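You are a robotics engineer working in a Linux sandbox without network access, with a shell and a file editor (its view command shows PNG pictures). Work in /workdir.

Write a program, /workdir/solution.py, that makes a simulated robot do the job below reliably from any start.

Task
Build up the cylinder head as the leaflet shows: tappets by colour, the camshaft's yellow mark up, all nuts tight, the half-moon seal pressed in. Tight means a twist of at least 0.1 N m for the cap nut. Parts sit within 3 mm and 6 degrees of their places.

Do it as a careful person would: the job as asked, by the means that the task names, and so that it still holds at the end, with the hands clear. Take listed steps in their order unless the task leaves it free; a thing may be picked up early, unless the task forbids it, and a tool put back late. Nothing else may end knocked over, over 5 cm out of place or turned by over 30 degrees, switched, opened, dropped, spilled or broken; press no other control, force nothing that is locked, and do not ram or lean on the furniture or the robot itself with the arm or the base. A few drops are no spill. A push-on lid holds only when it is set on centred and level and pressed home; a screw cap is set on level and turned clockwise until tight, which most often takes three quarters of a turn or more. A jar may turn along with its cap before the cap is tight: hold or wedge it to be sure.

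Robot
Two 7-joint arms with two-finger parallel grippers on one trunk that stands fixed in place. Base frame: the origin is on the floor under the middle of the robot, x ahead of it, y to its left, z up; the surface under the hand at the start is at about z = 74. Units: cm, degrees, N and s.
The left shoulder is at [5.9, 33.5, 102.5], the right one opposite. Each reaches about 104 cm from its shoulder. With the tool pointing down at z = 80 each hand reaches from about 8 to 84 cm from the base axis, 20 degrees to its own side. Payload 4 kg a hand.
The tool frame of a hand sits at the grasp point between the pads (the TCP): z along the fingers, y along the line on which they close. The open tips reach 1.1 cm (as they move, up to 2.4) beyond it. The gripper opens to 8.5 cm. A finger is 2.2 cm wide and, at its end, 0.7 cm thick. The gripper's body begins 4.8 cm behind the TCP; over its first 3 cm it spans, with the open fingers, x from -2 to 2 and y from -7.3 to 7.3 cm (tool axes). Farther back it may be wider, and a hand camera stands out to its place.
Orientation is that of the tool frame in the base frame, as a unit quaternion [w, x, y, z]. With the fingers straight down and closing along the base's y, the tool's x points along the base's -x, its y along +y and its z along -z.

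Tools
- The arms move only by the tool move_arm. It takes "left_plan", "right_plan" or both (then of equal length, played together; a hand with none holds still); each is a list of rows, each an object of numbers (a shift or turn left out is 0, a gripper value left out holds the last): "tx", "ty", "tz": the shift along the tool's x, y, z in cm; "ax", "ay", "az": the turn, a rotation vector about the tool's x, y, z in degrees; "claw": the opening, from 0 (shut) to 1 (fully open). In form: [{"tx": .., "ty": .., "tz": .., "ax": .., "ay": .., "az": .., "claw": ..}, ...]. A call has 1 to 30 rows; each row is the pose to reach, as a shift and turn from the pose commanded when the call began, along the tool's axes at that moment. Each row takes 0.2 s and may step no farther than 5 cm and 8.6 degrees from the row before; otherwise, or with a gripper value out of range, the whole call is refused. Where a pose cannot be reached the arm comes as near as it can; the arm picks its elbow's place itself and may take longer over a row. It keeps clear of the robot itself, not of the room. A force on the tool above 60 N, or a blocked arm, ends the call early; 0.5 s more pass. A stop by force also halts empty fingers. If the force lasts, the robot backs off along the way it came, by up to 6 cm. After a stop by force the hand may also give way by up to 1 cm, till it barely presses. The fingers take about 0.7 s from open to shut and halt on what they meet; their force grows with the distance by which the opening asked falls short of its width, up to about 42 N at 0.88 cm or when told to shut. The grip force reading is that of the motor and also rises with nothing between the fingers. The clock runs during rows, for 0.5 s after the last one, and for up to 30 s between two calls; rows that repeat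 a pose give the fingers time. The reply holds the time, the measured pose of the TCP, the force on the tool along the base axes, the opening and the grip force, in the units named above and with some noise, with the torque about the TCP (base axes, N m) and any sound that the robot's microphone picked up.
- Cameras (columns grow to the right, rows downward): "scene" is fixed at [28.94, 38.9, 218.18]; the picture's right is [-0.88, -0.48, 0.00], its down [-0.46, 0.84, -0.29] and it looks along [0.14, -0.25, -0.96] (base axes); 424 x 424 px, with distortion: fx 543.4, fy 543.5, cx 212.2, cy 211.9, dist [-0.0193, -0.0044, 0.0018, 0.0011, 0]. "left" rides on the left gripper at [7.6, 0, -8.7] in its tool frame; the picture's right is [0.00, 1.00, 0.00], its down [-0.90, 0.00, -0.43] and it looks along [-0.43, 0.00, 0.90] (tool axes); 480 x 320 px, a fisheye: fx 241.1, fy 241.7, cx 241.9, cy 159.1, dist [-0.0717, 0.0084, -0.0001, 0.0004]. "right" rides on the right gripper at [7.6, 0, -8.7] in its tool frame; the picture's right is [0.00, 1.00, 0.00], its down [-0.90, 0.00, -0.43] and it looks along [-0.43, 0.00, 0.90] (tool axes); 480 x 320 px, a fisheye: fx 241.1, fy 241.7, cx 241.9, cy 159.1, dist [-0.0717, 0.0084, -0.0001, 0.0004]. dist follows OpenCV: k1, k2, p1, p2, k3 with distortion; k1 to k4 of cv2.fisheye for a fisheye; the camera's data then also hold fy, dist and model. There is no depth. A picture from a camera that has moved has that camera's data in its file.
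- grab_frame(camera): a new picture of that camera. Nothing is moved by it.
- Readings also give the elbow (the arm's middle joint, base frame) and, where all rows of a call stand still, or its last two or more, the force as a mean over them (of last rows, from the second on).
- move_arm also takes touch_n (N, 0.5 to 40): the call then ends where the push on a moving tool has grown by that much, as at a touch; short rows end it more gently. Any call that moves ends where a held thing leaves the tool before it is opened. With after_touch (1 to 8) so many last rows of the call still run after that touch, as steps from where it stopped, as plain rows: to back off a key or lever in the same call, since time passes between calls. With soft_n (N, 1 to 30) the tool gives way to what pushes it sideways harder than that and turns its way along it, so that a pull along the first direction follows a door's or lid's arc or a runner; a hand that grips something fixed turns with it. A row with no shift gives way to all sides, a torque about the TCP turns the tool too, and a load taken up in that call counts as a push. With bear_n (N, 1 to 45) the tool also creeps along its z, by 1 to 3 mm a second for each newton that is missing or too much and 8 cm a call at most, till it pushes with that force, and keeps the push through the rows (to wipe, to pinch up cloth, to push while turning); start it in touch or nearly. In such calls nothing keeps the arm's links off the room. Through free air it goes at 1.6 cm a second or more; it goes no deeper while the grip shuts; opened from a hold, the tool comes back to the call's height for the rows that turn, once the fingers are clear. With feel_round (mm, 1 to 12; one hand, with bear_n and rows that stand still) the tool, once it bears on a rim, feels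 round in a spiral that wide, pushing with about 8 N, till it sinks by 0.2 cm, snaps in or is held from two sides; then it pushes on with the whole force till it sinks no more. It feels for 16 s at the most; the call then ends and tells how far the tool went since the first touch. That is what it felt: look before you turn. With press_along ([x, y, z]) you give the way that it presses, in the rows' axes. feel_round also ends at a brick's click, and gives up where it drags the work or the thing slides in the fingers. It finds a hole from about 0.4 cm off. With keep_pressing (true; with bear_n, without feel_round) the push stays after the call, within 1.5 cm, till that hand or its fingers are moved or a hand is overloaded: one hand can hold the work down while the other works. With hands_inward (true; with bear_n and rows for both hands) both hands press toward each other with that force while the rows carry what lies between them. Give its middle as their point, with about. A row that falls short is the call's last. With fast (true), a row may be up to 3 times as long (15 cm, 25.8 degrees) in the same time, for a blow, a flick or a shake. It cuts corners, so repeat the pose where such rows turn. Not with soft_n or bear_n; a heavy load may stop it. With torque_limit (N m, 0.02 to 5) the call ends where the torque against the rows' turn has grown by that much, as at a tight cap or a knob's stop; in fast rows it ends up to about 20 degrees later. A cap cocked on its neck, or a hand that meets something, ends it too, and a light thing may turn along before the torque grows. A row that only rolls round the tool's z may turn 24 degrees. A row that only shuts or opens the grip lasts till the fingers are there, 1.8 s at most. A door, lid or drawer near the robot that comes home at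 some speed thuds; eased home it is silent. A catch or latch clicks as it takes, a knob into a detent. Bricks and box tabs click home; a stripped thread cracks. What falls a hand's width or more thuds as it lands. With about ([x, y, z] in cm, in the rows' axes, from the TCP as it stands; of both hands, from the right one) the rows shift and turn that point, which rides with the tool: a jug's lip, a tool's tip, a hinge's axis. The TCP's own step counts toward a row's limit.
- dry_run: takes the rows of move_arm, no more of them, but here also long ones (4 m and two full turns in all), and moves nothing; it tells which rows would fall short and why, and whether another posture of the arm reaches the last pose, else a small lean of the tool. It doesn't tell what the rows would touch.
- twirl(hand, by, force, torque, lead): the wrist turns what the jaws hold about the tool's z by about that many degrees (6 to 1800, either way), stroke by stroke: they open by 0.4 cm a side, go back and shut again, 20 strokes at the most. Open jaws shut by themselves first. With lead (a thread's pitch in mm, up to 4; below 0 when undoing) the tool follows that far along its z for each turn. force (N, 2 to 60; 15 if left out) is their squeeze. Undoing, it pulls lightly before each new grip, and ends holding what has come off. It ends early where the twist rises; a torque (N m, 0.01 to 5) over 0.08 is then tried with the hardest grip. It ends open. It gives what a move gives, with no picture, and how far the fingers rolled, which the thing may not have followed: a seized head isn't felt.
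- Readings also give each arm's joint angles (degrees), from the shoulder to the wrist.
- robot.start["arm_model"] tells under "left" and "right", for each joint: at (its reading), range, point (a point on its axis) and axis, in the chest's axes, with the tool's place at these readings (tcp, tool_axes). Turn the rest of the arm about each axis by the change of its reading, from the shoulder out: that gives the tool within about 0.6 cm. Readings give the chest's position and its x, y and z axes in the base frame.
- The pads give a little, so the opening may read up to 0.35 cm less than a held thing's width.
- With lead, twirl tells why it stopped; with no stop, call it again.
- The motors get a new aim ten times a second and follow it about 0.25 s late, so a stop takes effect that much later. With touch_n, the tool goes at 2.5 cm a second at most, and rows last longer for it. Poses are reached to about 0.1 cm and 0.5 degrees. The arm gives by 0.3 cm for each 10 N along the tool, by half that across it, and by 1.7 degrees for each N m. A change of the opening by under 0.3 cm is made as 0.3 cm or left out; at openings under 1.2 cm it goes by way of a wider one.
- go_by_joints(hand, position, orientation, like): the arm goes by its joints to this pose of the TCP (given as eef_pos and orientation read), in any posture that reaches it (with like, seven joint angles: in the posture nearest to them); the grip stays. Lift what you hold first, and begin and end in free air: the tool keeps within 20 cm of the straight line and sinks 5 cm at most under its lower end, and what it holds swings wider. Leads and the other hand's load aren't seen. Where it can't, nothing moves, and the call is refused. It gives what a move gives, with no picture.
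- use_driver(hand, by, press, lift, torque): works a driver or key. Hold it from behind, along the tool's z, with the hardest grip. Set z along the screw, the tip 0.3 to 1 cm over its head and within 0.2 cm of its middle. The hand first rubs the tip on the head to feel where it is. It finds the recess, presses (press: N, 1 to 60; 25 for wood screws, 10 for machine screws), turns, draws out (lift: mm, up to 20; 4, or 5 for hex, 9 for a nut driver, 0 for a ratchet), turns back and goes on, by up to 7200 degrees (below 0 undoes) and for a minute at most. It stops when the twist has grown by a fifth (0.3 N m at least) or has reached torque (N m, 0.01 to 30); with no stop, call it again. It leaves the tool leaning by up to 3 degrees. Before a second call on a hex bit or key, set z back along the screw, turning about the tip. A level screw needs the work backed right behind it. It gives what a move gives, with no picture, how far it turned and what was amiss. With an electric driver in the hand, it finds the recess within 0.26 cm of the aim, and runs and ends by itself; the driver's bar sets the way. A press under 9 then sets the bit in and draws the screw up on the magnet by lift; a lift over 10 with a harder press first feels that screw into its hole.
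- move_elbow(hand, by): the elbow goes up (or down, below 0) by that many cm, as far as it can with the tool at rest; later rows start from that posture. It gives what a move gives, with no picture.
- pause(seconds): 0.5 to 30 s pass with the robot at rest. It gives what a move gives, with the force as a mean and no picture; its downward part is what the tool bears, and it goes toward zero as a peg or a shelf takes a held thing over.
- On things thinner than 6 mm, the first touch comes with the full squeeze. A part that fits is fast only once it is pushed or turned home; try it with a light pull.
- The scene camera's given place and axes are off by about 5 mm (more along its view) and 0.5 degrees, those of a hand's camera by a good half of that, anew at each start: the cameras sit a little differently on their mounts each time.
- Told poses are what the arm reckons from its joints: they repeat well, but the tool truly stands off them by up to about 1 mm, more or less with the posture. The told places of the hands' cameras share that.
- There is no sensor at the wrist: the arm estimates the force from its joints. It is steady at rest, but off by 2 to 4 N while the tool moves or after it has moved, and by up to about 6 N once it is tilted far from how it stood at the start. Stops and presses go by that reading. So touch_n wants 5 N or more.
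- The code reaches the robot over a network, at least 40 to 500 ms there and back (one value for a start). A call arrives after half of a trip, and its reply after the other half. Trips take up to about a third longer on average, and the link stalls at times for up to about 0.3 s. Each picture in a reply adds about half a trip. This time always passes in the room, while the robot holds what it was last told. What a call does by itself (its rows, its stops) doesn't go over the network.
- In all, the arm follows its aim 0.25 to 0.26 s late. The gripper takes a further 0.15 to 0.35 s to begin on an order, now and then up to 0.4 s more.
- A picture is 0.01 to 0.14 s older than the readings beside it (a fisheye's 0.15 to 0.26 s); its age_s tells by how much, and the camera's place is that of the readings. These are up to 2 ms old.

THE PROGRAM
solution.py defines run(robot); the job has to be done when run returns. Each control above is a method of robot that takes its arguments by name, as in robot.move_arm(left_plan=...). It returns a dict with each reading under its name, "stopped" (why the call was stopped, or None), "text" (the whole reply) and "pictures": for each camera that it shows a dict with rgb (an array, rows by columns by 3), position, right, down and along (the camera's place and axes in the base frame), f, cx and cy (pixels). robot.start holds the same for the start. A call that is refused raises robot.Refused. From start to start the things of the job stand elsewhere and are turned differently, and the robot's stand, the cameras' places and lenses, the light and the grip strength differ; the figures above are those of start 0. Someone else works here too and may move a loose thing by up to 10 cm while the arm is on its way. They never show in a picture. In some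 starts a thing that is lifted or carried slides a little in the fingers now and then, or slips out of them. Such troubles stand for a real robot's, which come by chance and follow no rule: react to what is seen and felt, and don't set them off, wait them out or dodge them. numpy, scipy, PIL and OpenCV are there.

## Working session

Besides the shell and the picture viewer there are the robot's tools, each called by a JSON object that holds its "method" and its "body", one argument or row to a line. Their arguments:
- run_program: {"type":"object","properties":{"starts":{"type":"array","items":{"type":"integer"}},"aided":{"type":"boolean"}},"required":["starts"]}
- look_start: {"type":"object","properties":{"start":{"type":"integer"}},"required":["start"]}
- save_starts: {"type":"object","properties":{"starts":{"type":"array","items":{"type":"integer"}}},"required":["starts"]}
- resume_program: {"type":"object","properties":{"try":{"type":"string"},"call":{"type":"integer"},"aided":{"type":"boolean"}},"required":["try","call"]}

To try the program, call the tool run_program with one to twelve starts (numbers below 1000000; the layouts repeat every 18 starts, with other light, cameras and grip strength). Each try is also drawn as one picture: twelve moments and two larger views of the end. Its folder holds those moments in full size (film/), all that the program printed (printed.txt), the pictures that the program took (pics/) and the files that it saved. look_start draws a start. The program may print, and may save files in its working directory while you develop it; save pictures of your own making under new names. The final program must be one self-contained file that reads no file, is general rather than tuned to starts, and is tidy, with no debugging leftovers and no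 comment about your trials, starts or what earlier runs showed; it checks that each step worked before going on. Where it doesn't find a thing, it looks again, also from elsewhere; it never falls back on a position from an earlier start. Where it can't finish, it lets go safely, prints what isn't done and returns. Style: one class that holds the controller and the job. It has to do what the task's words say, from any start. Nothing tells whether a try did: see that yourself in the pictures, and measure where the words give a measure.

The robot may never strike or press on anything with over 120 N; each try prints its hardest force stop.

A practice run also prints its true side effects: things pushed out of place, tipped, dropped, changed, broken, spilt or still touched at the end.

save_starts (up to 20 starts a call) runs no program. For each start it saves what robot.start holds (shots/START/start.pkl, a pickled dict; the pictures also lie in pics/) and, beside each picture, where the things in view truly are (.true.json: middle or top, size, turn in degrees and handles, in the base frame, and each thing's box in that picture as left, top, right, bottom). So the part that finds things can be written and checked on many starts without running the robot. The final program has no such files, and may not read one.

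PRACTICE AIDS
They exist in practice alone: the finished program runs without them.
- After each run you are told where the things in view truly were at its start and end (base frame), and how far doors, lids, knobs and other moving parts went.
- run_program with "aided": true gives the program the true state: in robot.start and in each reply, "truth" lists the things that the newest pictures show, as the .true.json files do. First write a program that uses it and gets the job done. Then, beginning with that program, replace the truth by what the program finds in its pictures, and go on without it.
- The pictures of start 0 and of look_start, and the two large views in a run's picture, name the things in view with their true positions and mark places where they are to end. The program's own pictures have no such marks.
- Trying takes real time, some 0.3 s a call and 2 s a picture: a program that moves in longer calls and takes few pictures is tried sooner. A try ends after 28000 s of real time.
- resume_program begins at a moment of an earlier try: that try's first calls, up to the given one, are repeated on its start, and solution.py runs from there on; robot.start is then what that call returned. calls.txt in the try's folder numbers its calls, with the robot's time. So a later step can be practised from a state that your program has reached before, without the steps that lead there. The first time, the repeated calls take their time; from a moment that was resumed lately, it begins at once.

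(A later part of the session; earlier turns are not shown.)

```bash
cd /workdir && cat p1_geom.py p2f_shape.py
```

```text
"""Builds up a cylinder head: tappets, camshaft, bearing caps, cap nuts and half-moon seal.

Units are cm, degrees and N. The head's frame has u along the camshaft toward its flange, v across
it away from the robot and z up from the floor. A tool's heading is the direction of its x axis,
the side on which its camera sits.
"""
from functools import lru_cache
from itertools import combinations, product
from types import SimpleNamespace as Record

import cv2
import numpy as np
from scipy.ndimage import gaussian_filter, gaussian_filter1d
from scipy.optimize import least_squares
from scipy.spatial.transform import Rotation

UP = np.array([0., 0., 1.])
HANDS = ("left", "right")
SIDE = {"left": 1., "right": -1.}

# The robot.
FULL_OPENING = 8.5
UPPER_ARM, FOREARM, WRIST_TO_TCP = 42.1, 31.4, 30.95
ARM_REACH = (30., 72.3)
CAMERA_IN_TOOL = np.array([7.6, 0., -8.6])
CAMERA_TILT = 25.5
TRAVEL_Z, HOVER = 95., 11.

# The head.
TABLE_Z, FLOOR_Z, BORE_Z, RIM_Z, STUD_Z = 74., 81.8, 80.1, 84.2, 87.85
HEAD_HALF = (16., 6.4)
SADDLES = (-8.8, 0., 8.8)
BORES = [(u + du, colour) for u in SADDLES for du, colour in ((-2.6, "red"), (2.6, "blue"))]
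DOT_V, DOT_RADIUS = -2.8, .5
STUD_V = 2.45
NOTCH_U = -15.6

# The parts. A part's point is the middle of its top face; the camshaft's lies on its axis, where it is gripped.
TAPPETS = ("red", "blue")
SIZE = {"red": (2.7, 2.7, 2.6), "blue": (3., 3., 2.6), "cap": (7.4, 1.8, 2.), "nut": (1.8, 1.8, 1.4), "seal": (3.8, 1.6, 1.9)}
HOLDER_LIFT = {"red": .8, "blue": .8, "seal": 1.}
DISC_RADIUS = {"red": .95, "blue": 1.1}
HOLE_RADIUS = {"cap": .45, "nut": .4}
CAP_SEAM = 1.52
NUT_PITCH, NUT_TORQUES = 1.25, (.15, .18)
WIGGLE = np.array([.1, .2, .1, -.1, -.25, -.1, .1, .25, .1, -.1, 0, 0])
SHAFT_RADIUS, CAM_RADIUS, FLANGE_RADIUS, REST_Z = 1.1, 1.4, 2.4, 77.4
SHAFT_TIP, SHAFT_COLLARS, SHAFT_MARK, SHAFT_SEAT_U = -18.15, (3.05, 5.6), 13.4, 4.35
SHAFT_BARE = np.r_[-17.6, -17, -14.6:-11.5:.75, -9.3, -8.3, -5.8:-2.7:.75, -.6, 0, .6, 4.4, 8.5:11.6:.75]


def leaflet_steps():
    """The seats of each step, with the height of the part's point when it enters, when it rests and when it is home."""
    def seat(kind, name, u, v, entry, rest, home):
        return Record(kind=kind, name=name, u=u, v=v, entry=entry, rest=rest, z=home, done=False, trouble=None)

    return [[seat(colour, f"{colour} tappet in bore {k}", u, 0., 84.4, 82.7, 82.7) for k, (u, colour) in enumerate(BORES, 1)],
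            [seat("camshaft", "camshaft", SHAFT_SEAT_U, 0., 86., RIM_Z, RIM_Z)],
            [seat("cap", f"bearing cap {k}", u, 0., 89.85, 86.2, 86.2) for k, u in enumerate(SADDLES, 1)],
            [seat("nut", f"nut {k}", u, v, 89.25, 88.4, 87.6) for k, (u, v) in enumerate(product(SADDLES, (-STUD_V, STUD_V)), 1)],
            [seat("seal", "half-moon seal", NOTCH_U, 0., 85.3, 84.85, 84.15)]]


# ---------------------------------------------------------------- geometry

def changed(record, **fields):
    return Record(**{**vars(record), **fields})


def new_part(kind, point, yaw, roll=0., pitch=0.):
    """Roll is the turn about the part's length: a small part stands at 0, lies on its side at 90 and on its top at 180.

    A part is `examined` once it has been seen from all sides; `failed` holds the tool's axes in grips that went wrong.
    """
    return Record(kind=kind, point=point, yaw=yaw, roll=roll, pitch=pitch, examined=False, failed=[])


def part_axes(part):
    return turn(part.yaw * UP) @ turn([0, -part.pitch, 0]) @ turn([part.roll, 0, 0])


def is_fallen(part):
    return part.kind != "camshaft" and abs(part.roll) > 45


def stands_upright(part):
    return part.kind == "camshaft" or part.roll == part.pitch == 0


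def extent(part):
    """A small part's length, width and height as it lies."""
    return np.abs(part_axes(changed(part, yaw=0.))) @ SIZE[part.kind]


def middle_of(part):
    return part.point - SIZE[part.kind][2] / 2 * part_axes(part)[:, 2]


def resting(kind, place, yaw, roll=0.):
    """A small part that rests on a level surface at this place."""
    part = new_part(kind, np.zeros(3), yaw, roll)
    return changed(part, point=place + extent(part)[2] / 2 * UP - middle_of(part))


def wrap(angle, period=360.):
    return (angle + period / 2) % period - period / 2


def unit(angle):
    return np.array([np.cos(np.radians(angle)), np.sin(np.radians(angle)), 0.])


def bearing(vector):
    return float(np.degrees(np.arctan2(vector[1], vector[0])))


def turn(vector):
    return Rotation.from_rotvec(vector, degrees=True).as_matrix()


def turn_of(matrix):
    return Rotation.from_matrix(matrix).as_rotvec(degrees=True)


def angle_between(axes, other):
    return float(np.linalg.norm(turn_of(axes.T @ other)))


def at_height(point, z):
    return np.array([point[0], point[1], z], float)


def flat_distance(a, b):
    return float(np.hypot(a[0] - b[0], a[1] - b[1]))


def nearer_hand(point):
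    return "left" if point[1] > 0 else "right"


def tool_axes(heading, tilt=0., lean=0.):
    """A tool that points down. Tilt swings the fingers toward the heading, lean across it."""
    return turn(UP * heading) @ np.diag([1., -1., -1.]) @ turn([0, tilt, 0]) @ turn([lean, 0, 0])


def heading_and_swing(axes):
    """Splits a tool's axes into its heading and the turn that swings it off the vertical."""
    normal = np.cross(-UP, axes[:, 2])
    size = np.linalg.norm(normal)
    swing = normal / max(size, 1e-9) * np.degrees(np.arctan2(size, -axes[2, 2]))
    return bearing(turn(-swing) @ axes[:, 0]), swing


def line(start, end, step, turn_step=8., spin=None):
    """Poses along a straight line; `spin` is the change of heading, where it isn't the shortest."""
    (heading, swing), (last_heading, last_swing) = heading_and_swing(start[1]), heading_and_swing(end[1])
    spin = wrap(last_heading - heading) if spin is None else spin
    angle = (abs(spin) + np.linalg.norm(last_swing - swing))
    count = int(np.ceil(max(np.linalg.norm(end[0] - start[0]) / step, angle / turn_step, 1e-6)))
    return [(start[0] + (end[0] - start[0]) * k, turn(swing + (last_swing - swing) * k) @ tool_axes(heading + spin * k))
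            for k in np.arange(1, count + 1) / count]


def tip_reach(opening):
    """How far the finger tips stand beyond the TCP."""
    return float(np.sqrt(5.71 ** 2 - (opening / 2 - .55) ** 2) - 3.26)


def on_head(head, u, v, z):
    return head.origin + u * unit(head.yaw + 90) + v * unit(head.yaw) + z * UP


def head_coordinates(head, point):
    offset = np.asarray(point) - head.origin
    return offset @ unit(head.yaw + 90), offset @ unit(head.yaw)


# ---------------------------------------------------------------- cameras

def make_view(picture, mount=np.zeros(6), balance=np.ones(3)):
    """A fisheye picture with its colours balanced and its told pose corrected by `mount`."""
    left, _, right = np.linalg.svd(np.array([picture[k] for k in ("right", "down", "along")], float).T)
    told = Record(place=np.array(picture["position"], float), axes=left @ right)
    view = Record(told=told, rgb=picture["rgb"].astype(np.float32) * balance.astype(np.float32),
                  focal=np.array([picture["f"], picture["fy"]]), middle=np.array([picture["cx"], picture["cy"]]),
                  dist=np.array(picture["dist"], float))
    return remounted(view, mount)


def remounted(view, mount):
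    told = view.told
    return changed(view, place=told.place + told.axes @ mount[:3], axes=told.axes @ turn(mount[3:]))


def distortion(view, angle):
    return 1 + angle ** 2 * np.polyval(view.dist[::-1], angle ** 2)


def project(view, points):
    local = (np.asarray(points, float) - view.place) @ view.axes
    off_axis = np.hypot(local[..., 0], local[..., 1]) + 1e-12
    angle = np.arctan2(off_axis, local[..., 2])
    return local[..., :2] * (angle * distortion(view, angle) / off_axis)[..., None] * view.focal + view.middle


def rays(view, pixels):
    plane = (np.asarray(pixels, float) - view.middle) / view.focal
    bent = np.hypot(plane[..., 0], plane[..., 1]) + 1e-12
    angle = bent
    for _ in range(10):
        angle = bent / distortion(view, angle)
    return np.concatenate([plane * (np.sin(angle) / bent)[..., None], np.cos(angle)[..., None]], -1) @ view.axes.T


def slide_to_height(view, point, z):
    """The point at height z that the camera sees in line with this one."""
    ray = np.asarray(point) - view.place
    return view.place + ray * ((z - view.place[2]) / ray[..., 2])[..., None]


def sample(view, points):
    pixels = project(view, points).astype(np.float32)
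    return cv2.remap(view.rgb, pixels[..., 0], pixels[..., 1], cv2.INTER_CUBIC)


def in_picture(view, points, margin=4, past_fingers=False):
    """Whether points fall on the usable part of the picture, clear of the gripper's body or its open fingers too."""
    pixels = project(view, points)
    x, y = np.abs(pixels[..., 0] - view.middle[0]), pixels[..., 1]
    hidden = (y > 290) | ((y > 232) & (x > 62) & (x < 205))
    if past_fingers:
        hidden |= (y > 178) & (x > 68) & (x < y - 66)
    return (y > margin) & (np.hypot(x, y - view.middle[1]) < 236 - margin) & ~hidden


def crossing(sights):
    """The point nearest to the lines of sight, each given as (camera place, point seen)."""
    normal, total = np.zeros((3, 3)), np.zeros(3)
    for place, point in sights:
        ray = (point - place) / np.linalg.norm(point - place)
        across = np.eye(3) - np.outer(ray, ray)
        normal += across
        total += across @ place
    return np.linalg.lstsq(normal, total, rcond=None)[0]


def plan_view(view, centre, half, scale):
    """The picture as seen from straight above, true to scale on the level plane through `centre`."""
    steps = np.arange(-half, half, 1 / scale)
    x, y = np.meshgrid(steps, steps)
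    points = np.stack([x, y, 0 * x], -1) + centre
    return Record(rgb=sample(view, points), points=points, valid=in_picture(view, points), scale=scale)



def shaft_edges():
    """Points of the camshaft, along it, across the line of sight and toward the camera. Their weights tell how its edges run there:
    lengthwise on the bare shaft, crosswise at the steps. They cancel out along any plain straight edge.
    """
    cams = [u - SHAFT_SEAT_U for u, _ in BORES]
    steps = [(u + side * .6, CAM_RADIUS) for u in cams for side in (-1, 1)] + [(u, CAM_RADIUS) for u in SHAFT_COLLARS]
    steps += [(SHAFT_TIP, SHAFT_RADIUS)] * 2 + [(SHAFT_MARK - .55, SHAFT_RADIUS), (SHAFT_MARK + .45, FLANGE_RADIUS)]
    across = np.linspace(-.9, .9, 5)
    edges = [(u, w, np.sqrt(radius ** 2 - w ** 2), -1 / len(steps)) for u, radius in steps for w in across]
    edges += [(u, w, np.sqrt(SHAFT_RADIUS ** 2 - w ** 2), 1 / len(SHAFT_BARE)) for u in SHAFT_BARE for w in across]
    return np.array(edges)[:, :3], np.array(edges)[:, 3] / len(across)


def normalised(vectors):
    return vectors / np.linalg.norm(vectors, axis=-1, keepdims=True)


def shaft_likeness(maps, points, ways):
    """How well the edge maps show a camshaft at each of these points, with its flange in each of these directions."""
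    edges, weights = shaft_edges()
    total, shown = 0, 1.5
    for view in maps:
        across = normalised(np.cross(view.place - points, ways))
        places = points[:, None] + edges @ np.stack([ways, across, np.cross(ways, across)], 1)
        pixels = project(view, places).astype(np.float32)
        dx, dy = normalised(project(view, places + .2 * ways[:, None]) - pixels).T
        layers = cv2.remap(view.layers, pixels[..., 0], pixels[..., 1], cv2.INTER_LINEAR).T
        seen = in_picture(view, places, 8, True) * weights
        lengthwise = seen.T * (layers[0] * (dx ** 2 - dy ** 2) + layers[1] * 2 * dx * dy)
        total = total + lengthwise[weights > 0].sum(0) + np.minimum(lengthwise[weights < 0].sum(0), 0)
        shown = shown + np.abs(seen).sum(1)
    return 2 * total / shown


def sight_shaft(view, z):
    """The point and direction at which one view looks most like a camshaft that lies level at this height."""
    plan, (edges, weights) = plan_view(view, at_height(view.place, z + 1.2), 36, 8), shaft_edges()
    layers = (edge_map(plan, "camshaft", 1.2).layers * in_picture(view, plan.points, 8, True)[..., None])[::2, ::2]
    points = slide_to_height(view, plan.points[::2, ::2], z).reshape(-1, 3)
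    best = 0, None, None
    for yaw in range(0, 360, 2):
        patterns = np.zeros((2, 149, 149), np.float32)
        columns, rows, _ = np.rint(turn(yaw * UP) @ edges.T * 4 + 74).astype(int)
        np.add.at(patterns, ((weights < 0) * 1, rows, columns), weights)
        lengthwise = layers[..., :2] @ unit(2 * yaw)[:2].astype(np.float32)
        bare, steps = (cv2.filter2D(lengthwise, -1, pattern, borderType=cv2.BORDER_CONSTANT) for pattern in patterns)
        match = bare + np.minimum(steps, 0)
        best = max(best, (match.max(), points[match.argmax()], unit(yaw)), key=lambda sight: sight[0])
    return best[1:]


def climb_shaft(maps, point, way, steps):
    """Shifts and swings a camshaft in ever smaller steps till the edge maps show it best."""
    nudges = np.array(list(product((0, -1, 1), repeat=5)))
    nudges = nudges[np.abs(nudges).sum(1) <= 2]
    for step in steps:
        for _ in range(8):
            across = normalised(np.cross(UP, way))
            frame = np.array([way, across, np.cross(way, across)])
            points, ways = point + step * nudges[:, :3] @ frame, normalised(way + step / 10 * nudges[:, 3:] @ frame[1:])
            scores = shaft_likeness(maps, points, ways)
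            point, way = points[scores.argmax()], ways[scores.argmax()]
            if scores.argmax() == 0:
                break
    return changed(new_part("camshaft", point, bearing(way), pitch=np.degrees(np.arcsin(way[2]))), score=scores.max())


def find_shaft(views):
    """The camshaft's likeliest pose but for its roll: what one view shows is slid and swung along its lines of sight till all agree."""
    rough, fine = ([edge_map(view, "camshaft", blur) for view in views] for blur in (1.3, .5))
    best = Record(score=0.)
    for z in (REST_Z, 75.9, 79., 81.5, RIM_Z, 87., 89.):
        for view in views:
            point, way = sight_shaft(view, z)
            across = normalised(np.cross(view.place - point, way))
            middles = slide_to_height(view, np.tile(point - SHAFT_SEAT_U * way, (9, 1)), z + np.linspace(-2, 2, 9))
            ways = [side * turn(swing * across) @ way for swing in range(-24, 25, 2) for side in (-1, 1)]
            middles, ways = np.array(list(product(middles, ways))).swapaxes(0, 1)
            scores = shaft_likeness(rough, middles + SHAFT_SEAT_U * ways, ways)
            k = scores.argmax()
            if scores[k] > .5 * best.score:
                best = max(best, climb_shaft(fine, middles[k] + SHAFT_SEAT_U * ways[k], ways[k], (.3, .15)), key=lambda shaft: shaft.score)
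        if best.score > .185:
            way = shaft_axes(best)[0]
            lookalikes = [(best.point + (u + (side - 1) * SHAFT_SEAT_U) * way, side * way) for u in SADDLES for side in (1, -1)]
            return max((climb_shaft(fine, *pose, (.3, .15)) for pose in lookalikes), key=lambda shaft: shaft.score)
    return best
```

```bash
cd /workdir && sed -n 278,352p p3_robot.py
```

```text
            if shaft.score > .16:
                return self.loose.append(shaft)

    def list_parts(self, views, kinds):
        """Lists the small parts that stand on the bench. What only one view shows is kept as a hint."""
        plans = [plan_view(view, at_height(view.place, TABLE_Z + 2.2), 38, 7) for view in views]
        for kind in kinds:
            sights = [(view, seen) for view, plan in zip(views, plans) for seen in spot(view, plan, kind)]
            found = [thing for thing in match_sights(sights, TABLE_Z - 1, TABLE_Z + 6.5) if self.lies_free(thing.point)]
            self.loose += filter(None, (self.standing(kind, thing) for thing in found))
            unexplained = [seen for _, seen in sights if clearance(seen.point[None], self.solids()) > 2.5]
            self.hints += [changed(new_part(kind, seen.point, seen.yaw), followed=False) for seen in unexplained[:3]]

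    def lies_free(self, point):
        """Whether a thing seen here is neither a picture on the leaflet nor a gleam on the head or the camshaft."""
        shaft = [b for part in self.listed("camshaft") for b in part_boxes(part)]
        return clearance(point[None], self.leaflet + head_boxes(self.head)[:1]) > 0 and clearance(point[None], shaft) > 1

    def standing(self, kind, thing):
        """A part that stands where a thing was seen, on the bench or in its holder; None if it is too high for that."""
        top = TABLE_Z + SIZE[kind][2]
        if clearance(at_height(thing.point, TABLE_Z)[None], self.holders) < -1.3:
            top += HOLDER_LIFT.get(kind, 0)
        if thing.point[2] < top + 1:
            return new_part(kind, at_height(thing.point, top), thing.yaw)

    def listed(self, kind):
        return [part for part in self.loose if part.kind == kind]

    def forget(self, part):
        self.loose = [other for other in self.loose if other is not part]

    def lose(self, part):
        """Takes a part off the list, to be looked for where it was last."""
        self.forget(part)
        self.hints.insert(0, changed(part, followed=False))

    def seats(self, done):
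        return [seat for step in self.steps for seat in step if seat.done == done]

    def part_at(self, seat, hand=None):
        head = self.head_for.get(hand, self.head)
        return new_part(seat.kind, on_head(head, seat.u, seat.v, seat.z), head.yaw + 90 * (seat.kind == "camshaft"))

    def solids(self, but=()):
        """The head, the leaflet and the known parts, loose or fitted."""
        parts = [part for part in self.loose + self.stuck if all(part is not other for other in but)]
        parts += [self.part_at(seat) for seat in self.seats(done=True)]
        return head_boxes(self.head) + self.leaflet + [b for part in parts for b in part_boxes(part)]

    def grounds(self, place, radius):
        """Points around a place on which a part may rest: on the bench, on the holders and in or on the head."""
        steps = np.arange(-radius, radius, .4)
        flat = at_height(place, 0) + [(x, y, 0) for x in steps for y in steps if np.hypot(x, y) < radius]
        off_head, on_wood = clearance(flat[:, None], head_boxes(self.head)[:1]), clearance(flat[:, None], self.holders) < .5
        levels = [(off_head > 0, TABLE_Z)] + [(on_wood, TABLE_Z + rise) for rise in (.8, 1.7, 2.6)]
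        levels += [(off_head < .5, FLOOR_Z + rise) for rise in np.arange(-.6, 5, .6)]
        return np.vstack([flat[where] + z * UP for where, z in levels])

    def make_out(self, views, kind, place, radius):
        """What looks most like an unlisted part of this kind around a place or at its seats, in any attitude, or None."""
        step = next(step for step in self.steps if any(seat.kind == kind for seat in step))
        solids = self.solids(but=[part for part in self.loose if part.kind in set(SIZE) - {seat.kind for seat in step}])
        rise, grounds = (SIZE[kind][1] + SIZE[kind][2]) / 4, self.grounds(place, radius)
        at_seats = np.array([on_head(self.head, seat.u, seat.v, z - rise) for seat in step if not seat.done
                             for z in np.linspace(seat.z, seat.entry, 8)])
        places = grounds + rise * UP
        gaps, least_gap = clearance(places[:, None], solids), -.3 if kind == "cap" else .4 * rise
        places = np.vstack([places[(gaps > least_gap) & ((gaps < 2.4) | (places[:, 2] < FLOOR_Z))], at_seats])
        visible = np.array([in_sight(view, places + rise * UP, solids) for view in views], bool).reshape(len(views), len(places))

        def plausible(fit):
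            middle = middle_of(fit)
            borne = np.linalg.norm(grounds - middle + rise * UP, axis=1).min() < .9
            return borne and clearance(middle[None], solids) > least_gap or np.linalg.norm(at_seats - middle, axis=1).min() < .6
```

```bash
cd /workdir && cat p2d_bench.py; cat ev.py; cat x_drop.py; cat x_cam.py; cat ed.py
```

```text
# ---------------------------------------------------------------- the bench

def box(point, yaw, length, width, lean=0.):
    """An obstacle, given by the middle of its top face. With lean, its top stands off across its length."""
    return Record(point=np.array(point, float), yaw=yaw, half=np.array([length, width]) / 2, lean=lean)


def clearance(points, boxes):
    """The least distance to the boxes for each set of points; below zero where one lies inside."""
    least = np.full(points.shape[:-2], np.inf)
    for b in boxes:
        offset = points - b.point
        across = offset @ unit(b.yaw + 90) - b.lean * (points[..., 2] - TABLE_Z)
        excess = np.stack([np.abs(offset @ unit(b.yaw)) - b.half[0], np.abs(across) - b.half[1], offset[..., 2]], -1)
        distance = np.linalg.norm(np.maximum(excess, 0), axis=-1) + np.minimum(excess.max(-1), 0)
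        least = np.minimum(least, distance.min(-1))
    return least


def in_sight(view, points, boxes):
    """Whether a view shows these points from close by, with none of the boxes in front of them but for thin ones."""
    distances = np.linalg.norm(view.place - points, axis=1)
    seen = in_picture(view, points, 12, True) & (distances < 36)
    lines = points[seen, None] + ((view.place - points) / distances[:, None])[seen, None] * np.arange(.7, 13, .9)[:, None]
    seen[seen] = clearance(lines, [b for b in boxes if b.half.max() > .5 and b.point[2] > FLOOR_Z - 1]) > .1
    return seen


def map_bench(views):
    """Which cells of the bench top show bare mat, wood and white paper."""
    plans = [plan_view(view, np.array([60., 0., TABLE_Z]), 75, 2) for view in views]
    points = plans[0].points
    seen = np.array([in_picture(view, points, 8, True) & (np.linalg.norm(points - view.place, axis=2) < 58) for view in views])
    light = np.array([strength(plan.rgb, "light") for plan in plans])
    level = np.percentile(light[seen], 30)
    grey = np.array([np.ptp(plan.rgb, axis=2) for plan in plans]) < .2 * light + 5
    wood = np.array([colour_mask(sample(view, points + 1.5 * UP), "wood") for view in views])

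    def share(mask):
        return (mask & seen).sum(0) / np.maximum(seen.sum(0), 1)

    mat = share(grey & (light < 1.55 * level))
    return Record(points=points, scale=2, valid=seen.any(0), mat=mat > .3,
                  wood=share(wood) > .5, paper=(share(light > 1.8 * level) > .5) & (mat < .3))


def wooden_holders(bench):
    """The tray, the camshaft's rest and the seal's stand."""
    found = []
    for blob in blobs(bench, closed(bench, bench.wood, 3.5) > .5, 4, 400):
        (x, y), (length, width), yaw = cv2.minAreaRect(blob.points[:, :2].astype(np.float32))
        found.append(box((x, y, 78.5 if max(length, width) > 2 * min(length, width) + 4 else 76.2), yaw, length - .4, width - .4))
    return found


def leaflet(bench, head):
    """The leaflet's stand, from the longest straight edge at which paper begins behind the head."""
    u, v = np.meshgrid(np.arange(-45, 45, .5), np.arange(10, 36, .25), indexing="ij")
    points = on_head(head, u[..., None], v[..., None], TABLE_Z)
    cells = ((points - bench.points[0, 0]) * bench.scale).astype(np.float32)
    paper = cv2.morphologyEx(closed(bench, bench.paper, 2), cv2.MORPH_OPEN, disc(bench, 2.5))
    paper = cv2.remap(paper, cells[..., 0], cells[..., 1], cv2.INTER_LINEAR) > .5
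    edge = points[np.arange(len(u)), paper.argmax(1)][paper.any(1)]
    best = edge[:0]
    for a, b in zip(edge, edge[25:]):
        near = edge[np.abs((edge - a) @ unit(bearing(b - a) + 90)) < .7]
        best = near if len(near) > len(best) else best
    if len(best) < 30:
        return []
    yaw = bearing(best[0] - best[-1])
    return [box(at_height((best[0] + best[-1]) / 2 + 9.5 * unit(yaw + 90), 101), yaw, flat_distance(best[0], best[-1]) + 2, 20, .45)]


def part_boxes(part):
    if part.kind != "camshaft":
        length, width, height = extent(part)
        return [box(middle_of(part) + height / 2 * UP, part.yaw, length, width)]
    drums = [((SHAFT_TIP + SHAFT_MARK) / 2, SHAFT_MARK - SHAFT_TIP, SHAFT_RADIUS), (SHAFT_MARK, 1., FLANGE_RADIUS)]
    drums += [(u - SHAFT_SEAT_U, 1.2, 1.5) for u, _ in BORES]
    return [box(part.point + u * part_axes(part)[:, 0] + top * radius * UP, part.yaw, length, width * radius)
            for u, length, radius in drums for top, width in ((.65, 2), (1, 1.5))]


def head_boxes(head):
    """The head's floor, walls, bolted feet, saddles and studs."""
    length, width = HEAD_HALF
    blocks = [(0, 0, FLOOR_Z, 2 * length, 2 * width)]
    for side in (-1, 1):
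        blocks += [(0, side * (width - .4), RIM_Z, 2 * length, .8), (side * (length - .4), 0, RIM_Z, .8, 2 * width),
                   (side * 11, 0, 75.3, 4, 17.4), (side * 11, 0, 76.1, 1.4, 16.6)]
        blocks += [(u, side * STUD_V, STUD_Z, .75, .75) for u in SADDLES]
    blocks += [(u, 0, RIM_Z, 1.8, 7.4) for u in SADDLES]
    return [box(on_head(head, u, v, z), head.yaw + 90, along, across) for u, v, z, along, across in blocks]


# ---------------------------------------------------------------- grips

# For each kind: headings from the part's yaw, width, and how far the tips go below the part's point.
# The first grip of a kind, with the tool upright, is the one with which it is fitted.
GRIPS = {"red": [(range(0, 360, 15), 2.7, .7)], "blue": [(range(0, 360, 15), 3., .7)],
         "cap": [((90, 270), 7.4, 1.5), ((0, 180), 1.8, 1.3)], "nut": [(range(0, 360, 60), 1.5, .95)],
         "seal": [((90, 270), 3.8, .65), ((0, 180), 1.6, .95)]}
JAW_MARGIN, AMPLE_ROOM = 1., 1.2


def new_grip(axes, point, width, cost, **fields):
    """A way to hold a part, with the tool's axes and TCP in the part's frame.

    The jaws come down with `gap` between them and must shut to between `least` and `width`.
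    `release` is the roll in which the part is set down from this grip.
    """
    usual = dict(gap=min(width + JAW_MARGIN, FULL_OPENING), least=width - .4, release=0., fitting=False, square=True)
    return Record(axes=axes, point=point, width=width, cost=cost, **{**usual, **fields})


def grips(part):
    if part.kind == "camshaft":
        return [shaft_grip(u, SHAFT_RADIUS, heading, lean) for u, heading, lean in product((0, -3.8, -4.6), (0, 180), range(-36, 37, 12))]
    return list(righting_grips(part.kind, part.roll) if is_fallen(part) else upright_grips(part.kind))


def shaft_grip(station, radius, heading, lean):
    """A grip across the camshaft this far along it, with the tool turned about it by `lean`."""
    axes = turn([lean, 0, 0]) @ tool_axes(heading)
    point = station * unit(0) + (.9 - tip_reach(2 * radius)) * axes[:, 2]
    return new_grip(axes, point, 2 * radius, np.sqrt(abs(lean) / 12) + 1.5 * (station != 0), fitting=station == 0, release=-lean)


def upright_grips(kind):
    slants = product((0, 10, -10, 20, -20, 30, -30), (0., .5, -.5))
    for (tilt, shift), (number, (headings, width, depth)) in product(slants, enumerate(GRIPS[kind])):
        fitting = number == 0 and tilt == 0 and shift == 0
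        depth += .25 if kind in TAPPETS and not fitting else 0
        spare = .15 if kind in ("nut", "cap") else .4
        beyond = min(depth / 2, (depth / 2 + spare - 1.1 * np.sin(np.radians(abs(tilt)))) / np.cos(np.radians(tilt)))
        for heading in headings:
            axes = tool_axes(heading, tilt)
            point = axes @ [shift, 0, beyond - tip_reach(width)] - depth / 2 * UP
            yield new_grip(axes, point, width, abs(tilt) / 100 + abs(shift) / 2, fitting=fitting)


def righting_grips(kind, roll):
    """Grips across a fallen part's length, from which it can be set down nearer to upright."""
    length, _, height = extent(new_part(kind, None, 0., roll))
    depth = .6 if kind == "seal" else SIZE[kind][2] / 2
    above_ground = depth if abs(roll) > 135 else height / 2
    for heading, tilt in product((90, 270), (15, -15, 25, -25, 40, -40)):
        beyond = min(.7, (above_ground - .12 - .6 * np.sin(np.radians(abs(tilt)))) / np.cos(np.radians(tilt)))
        axes = turn([-roll, 0, 0]) @ tool_axes(heading, tilt)
        release = next(r for r in (0, 15, -15, 90, -90, 180) if (turn([r, 0, 0]) @ axes)[2, 2] < -np.cos(np.radians(51)))
        if abs(release) < abs(roll) - 30:
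            yield new_grip(axes, axes @ [.5 * np.sign(tilt), 0, beyond - tip_reach(length)] - depth * UP, length + .2,
                           abs(release) / 60 + abs(tilt) / 400, least=length - .7, release=release, square=False)


def cramped_grips(part, leans=range(-40, 41, 10)):
    """Grips at all angles and with the jaws barely open, to get a part out of a tight spot as it lies."""
    frame, edges, height = part_axes(changed(part, yaw=0.)), wire_frame(part.kind).edges[:, 0], extent(part)[2]
    headings = range(0, 360, 90 if part.kind in ("cap", "seal") else 15)
    depths = (.3,) if abs(wrap(part.roll, 180)) > 45 and part.kind != "cap" else (.3, .6 - height / 2)
    for heading, tilt, lean in product(headings, range(-40, 41, 10), leans):
        axes = frame.T @ tool_axes(heading, tilt, lean)
        x, y, z = (edges @ axes).T
        for shift, beyond in product((0, .4, -.4, .75, -.75) + ((2, -2) if np.ptp(x) > 5 else ()), depths):
            width = np.ceil(20 * np.abs(y[(np.abs(x - shift) < 1.6) & (z < beyond + .3)]).max(initial=.75)) / 10
            if height / 2 + beyond - width / 2 * np.sin(np.radians(abs(lean))) > .5 and width < 8:
                yield new_grip(axes, axes @ [shift, 0, beyond - tip_reach(width)] - SIZE[part.kind][2] / 2 * UP, width + .2,
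                               abs(lean) / 80 + abs(tilt) / 400 + min(abs(shift), 1) ** 2 / 3 + (beyond < .3) / 10, gap=width + .5,
                               least=min(SIZE[part.kind]) - .5, release=90 * round(part.roll / 90), square=False)


def dragging_grips(part):
    """Ways to set the shut fingers on top of a part."""
    frame = part_axes(changed(part, yaw=0.))
    for heading, x, y in product(range(0, 360, 10), (0, .5, -.5, 1, -1), (0, .35, -.35, .7, -.7)):
        axes = frame.T @ tool_axes(heading)
        point = axes @ [x, y, -tip_reach(0) - extent(part)[2] / 2] - SIZE[part.kind][2] / 2 * UP
        yield new_grip(axes, point, 0., x ** 2 / 3 + y ** 2 / 1.5, gap=0.)


def grip_pose(part, grip, back=0.):
    """The tool's pose for a grip, drawn back along the fingers."""
    frame = part_axes(part)
    axes = frame @ grip.axes
    return part.point + frame @ grip.point - back * axes[:, 2], axes


@lru_cache(None)
def gripper_points(opening):
    """Points on the fingers, their links, the gripper's body and its camera, in the tool's frame and from the tips up."""
    tip, half = tip_reach(opening), opening / 2
    # Each piece by its first and last cross-section: least and greatest x, least and greatest y, and z.
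    pieces = [((-1.1, 1.1, half, half + .7, tip), (-1.1, 1.1, half, half + .7, tip - .6)),
              ((-1, 1, half + .1, half + 1.15, tip - 1), (-1, 1, half + .1, half + 1.2, tip - 3.6)),
              ((-2, 2, half, half + 1.4, tip - 3.9), (-1.5, 1.5, half, half + 2.7, tip - 4.4)),
              ((-2, 2, half, half + 3.1, tip - 5.1), (-2, 2, half, 6.5 + .08 * opening, -6.1 - .2 * opening)),
              ((-2, 2, 0, 6.6, -7.3), (-3.8, 3.8, 0, 3.8, -10)),
              ((-6, -2, 0, 2.5, -8), (-6, -2, 0, 2.5, -12)),
              ((6.4, 9.3, 0, 1.5, -8.3), (6.4, 9.3, 0, 1.5, -12)),
              ((-6, 9.3, 0, 5, -13), (-5.5, 5.5, 0, 5.5, -25))]
    points = []
    for first, last in pieces:
        spacing = 1.1 if first[4] > -13 else 2.
        for level, (x0, x1, y0, y1, z) in enumerate(np.linspace(first, last, 2 + int((first[4] - last[4]) / spacing))):
            xs, ys = (np.linspace(low, high, 2 + int((high - low - .01) / spacing)) for low, high in ((x0, x1), (y0, y1)))
            points += [(x, side * y, z) for x, y, side in product(xs, ys, (-1, 1)) if level == 0 or x in (x0, x1) or y == y1]
    return np.array(points)


def carried(points, poses):
    """Points of the tool's frame at each of the poses."""
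    return np.array([point + points @ axes.T for point, axes in poses])
# ev.py in|out|all kinds... : make_out on stored cases against the truth
import sys,glob,pickle,time,os
D=os.environ.get('SRC','.')
exec(''.join(open(D+'/'+f).read() for f in ('p1_geom.py','p2_vision.py','p2b_parts.py','p2c_shaft.py','p2d_bench.py','p2e_search.py','p2f_shape.py','p3_robot.py','p4_work.py')))
if os.environ.get('PATCH'): exec(open(os.environ['PATCH']).read())
N={'red':'exhaust tappet','blue':'inlet tappet','cap':'bearing cap','nut':'cap nut','seal':'half-moon seal'}
FITS=[]; SHOW=99
def note(*a):
    if a[0]=='made out': FITS[:]=sorted(FITS+a[3],key=lambda f:-f.score)
def case(f,light=False):
    V,kind,place,radius,st,tr=pickle.load(open(f,'rb'))
    j=HeadBuilder.__new__(HeadBuilder); j.stuck=[]; vars(j).update(st)
    tr=[t for t in tr if t['name']==N[kind] and not any(np.linalg.norm(t['centre']-middle_of(p))<1 for p in j.listed(kind)+[q for q in j.stuck if q.kind==kind]+[j.part_at(s) for s in j.seats(True) if s.kind==kind])]
    return j,V if light else [changed(v,rgb=v.rgb.astype(np.float32)) for v in V],kind,place,radius,tr
def uv(j,m): return '(%.1f,%.1f,%.1f)'%(*head_coordinates(j.head,m),m[2])
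def index():
    I=pickle.load(open('cases.idx','rb')) if os.path.exists('cases.idx') else {}
    for f in sorted(glob.glob('cases/*.pkl')):
        if f not in I:
            j,V,kind,place,radius,tr=case(f,True); want=sorted([x for x in tr if flat_distance(x['centre'],place)<radius and x['centre'][2]>70],key=lambda x:-x['centre'][2])
            over=clearance(at_height(place,0)[None],head_boxes(j.head)[:1])<4
            I[f]=(kind,('none' if over else 'far') if not want else 'in' if want[0]['centre'][2]>79 else 'out',radius,want and tuple(np.round(want[0]['centre'])))
    pickle.dump(I,open('cases.idx','wb')); return I
def pick(where,kinds):
    seen=set(); F=[]
    for f,(k,w,r,c) in index().items():
        key=(f.split('_')[:2].__repr__(),k,str(c))
        if k in kinds and w in where.split(',') and key not in seen and r>5: seen.add(key); F.append(f)
    return F
def tilt_of(p): return np.degrees(np.arccos(part_axes(p)[2,2].clip(-1,1)))
def one(f):
    j,V,kind,place,radius,tr=case(f); t=time.time(); FITS.clear(); j.make_out(V,kind,place,radius); t=time.time()-t
    true=false=far=0; err=0; fp=''
    for p in FITS:
        m=middle_of(p); good=[x for x in tr if np.linalg.norm(m-x['centre'])<.6 and abs(x['tilt']-tilt_of(p))<25]
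        if good and not true: true=p.score; err=np.linalg.norm(m-good[0]['centre'])
        if all(np.linalg.norm(m-x['centre'])>2.5 for x in tr): far=max(far,p.score)
        if not good and p.score>false: false=p.score; fp=uv(j,m)+'t%d'%tilt_of(p)
    want=[x for x in tr if flat_distance(x['centre'],place)<radius]
    ok=(true>max(false,FAINT)) if want else false<PLAIN
    return ok,true,t,'%s %s %s T%.2f e%.1f F%.2f%s %.0fs'%('ok ' if ok else 'BAD',f[6:-4].replace('_start','s').replace('_00','_'),' '.join(uv(j,x['centre'])+'t%d d%d'%(x['tilt'],flat_distance(x['centre'],place)) for x in want[:2]),true,err,false,fp,t),far,true-false
if __name__=='__main__':
    import multiprocessing as mp
    cv2.setNumThreads(1); F=pick(sys.argv[1],sys.argv[2:])
    with mp.Pool(2) as P: R=P.map(one,F,1)
    for r in R:
        if not r[0] or os.environ.get('V'): print(r[3])
    print('ok',sum(r[0] for r in R),'of',len(R),'t%.0f'%np.mean([r[2] for r in R]),' '.join('%d'%(100*r[1]) for r in sorted(R) if r[1])[:150],'| false',*['%d'%(100*x) for x in sorted(r[4] for r in R)[::-1][:10]],'| margin',*['%d'%(100*x) for x in sorted(r[5] for r in R if r[1])[:10]])

def main(j):
    rng = np.random.default_rng(int(j.robot.start['pictures']['left']['f'] * 1000))
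    dropped = set(); old = j.route; oldfit = j.fit; cur = []
    for s in j.steps[3]: s.z = s.rest
    def fit(seat): cur[:] = [seat]; oldfit(seat)
    j.fit = fit
    def route(hand, *a):
        poses = old(hand, *a); seat = cur[0] if cur else None
        if j.held and seat.name not in dropped and flat_distance(a[0], j.part_at(seat).point) < 3:
            dropped.add(seat.name)
            if rng.random() > DROP[seat.kind]: return poses
            ks = [k for k, p in enumerate(poses) if seat.kind == 'camshaft' or clearance(at_height(p[0], 0)[None], head_boxes(j.head)[:1]) < 6]
            k = max(int(rng.choice(ks)) - 3, 0)
            j.play(hand, poses[:k]); start, axes = j.pose(hand); rows = []
            for point, target in poses[k:k + 4]:
                row = dict(zip(("tx", "ty", "tz", "ax", "ay", "az"), np.r_[axes.T @ (point - start), turn_of(axes.T @ target)].tolist())); rows.append(row)
            for row in rows: row['claw'] = min((j.held.opening + 1.) / 8.5, 1)
            j.reading = j.robot.move_arm(**{hand + '_plan': rows}); note('NOTE drop', seat.name, np.array(head_coordinates(j.head, j.pose(hand)[0])), j.pose(hand)[0][2])
            j.lose(j.held_part()); j.held = None
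            raise Mishap('dropped')
        return poses
    j.route = route
    oldmo = j.make_out
    def mo(views, kind, place, radius):
        r = oldmo(views, kind, place, radius)
        N = {'red': 'exhaust tappet', 'blue': 'inlet tappet', 'cap': 'bearing cap', 'nut': 'cap nut', 'seal': 'half-moon seal', 'camshaft': 'camshaft'}[kind]
        known = [middle_of(p) for p in j.listed(kind) + [j.part_at(s) for s in j.seats(True) if s.kind == kind]]
        tr = {tuple(t['centre']): t for e in PX.log[-14:] for t in e[2].get('truth', []) if t['name'] == N and all(np.linalg.norm(k - t['centre']) > .8 for k in known)}
        uv = lambda p: np.r_[head_coordinates(j.head, p), p[2]].round(1)
        note('TRUTH', [(uv(t['centre']), t['yaw'], t['tilt']) for t in tr.values()], r and (uv(middle_of(r)), round(r.yaw), round(r.roll), round(r.pitch), r.score))
        return r
    j.make_out = mo
    oldcomb = j.comb
    j.comb = lambda kind, places, least: oldcomb(kind, places[:5], least)
    j.build()
DROP = dict(red=.4, blue=.4, cap=.5, nut=.5, seal=.5, camshaft=.8)

def main(j):
    rng = np.random.default_rng(int(j.robot.start['pictures']['left']['f'] * 1000))
    dropped = []; old = j.route
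    def route(hand, *a):
        poses = old(hand, *a)
        if j.held and j.held.part.kind == 'camshaft' and not dropped:
            dropped.append(1)
            k = int(rng.integers(0, len(poses) - 1))
            j.play(hand, poses[:k]); start, axes = j.pose(hand); rows = []
            for point, target in poses[k:k + 2]:
                row = dict(zip(("tx", "ty", "tz", "ax", "ay", "az"), np.r_[axes.T @ (point - start), turn_of(axes.T @ target)].tolist())); rows.append(row)
            for row in rows: row['claw'] = min((j.held.opening + 1.) / 8.5, 1)
            j.reading = j.robot.move_arm(**{hand + '_plan': rows}); note('NOTE drop camshaft', np.array(head_coordinates(j.head, j.pose(hand)[0])), j.pose(hand)[0][2])
            j.lose(j.held_part()); j.held = None
            raise Mishap('dropped')
        return poses
    j.route = route
    j.steps = j.steps[:2]
    j.survey(); j.assemble()
    seat = j.steps[1][0]
    if seat.done:
        way = rng.choice([-1, 1])
        for k in range(int(rng.integers(1, 4))):
            j.turn_shaft('left', seat, Record(roll=100. * way, shift=0.)); j.shaft_in_saddles('left', seat)
        note('NOTE now true up')
        log(j.persist(lambda: j.true_up_shaft('left', seat), 1))
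    j.park('left')
BUDGET = 3000
class Ed:
    def __init__(s,p): s.p=p; s.s=open(p).read()
    def sub(s,a,b,new):
        i=s.s.index(a); j=s.s.index(b,i) if b else len(s.s); s.s=s.s[:i]+new+s.s[j:]; return s.save()
    def rep(s,a,b):
        assert a in s.s,a
        s.s=s.s.replace(a,b); return s.save()
    def save(s): open(s.p,'w').write(s.s); return s
```

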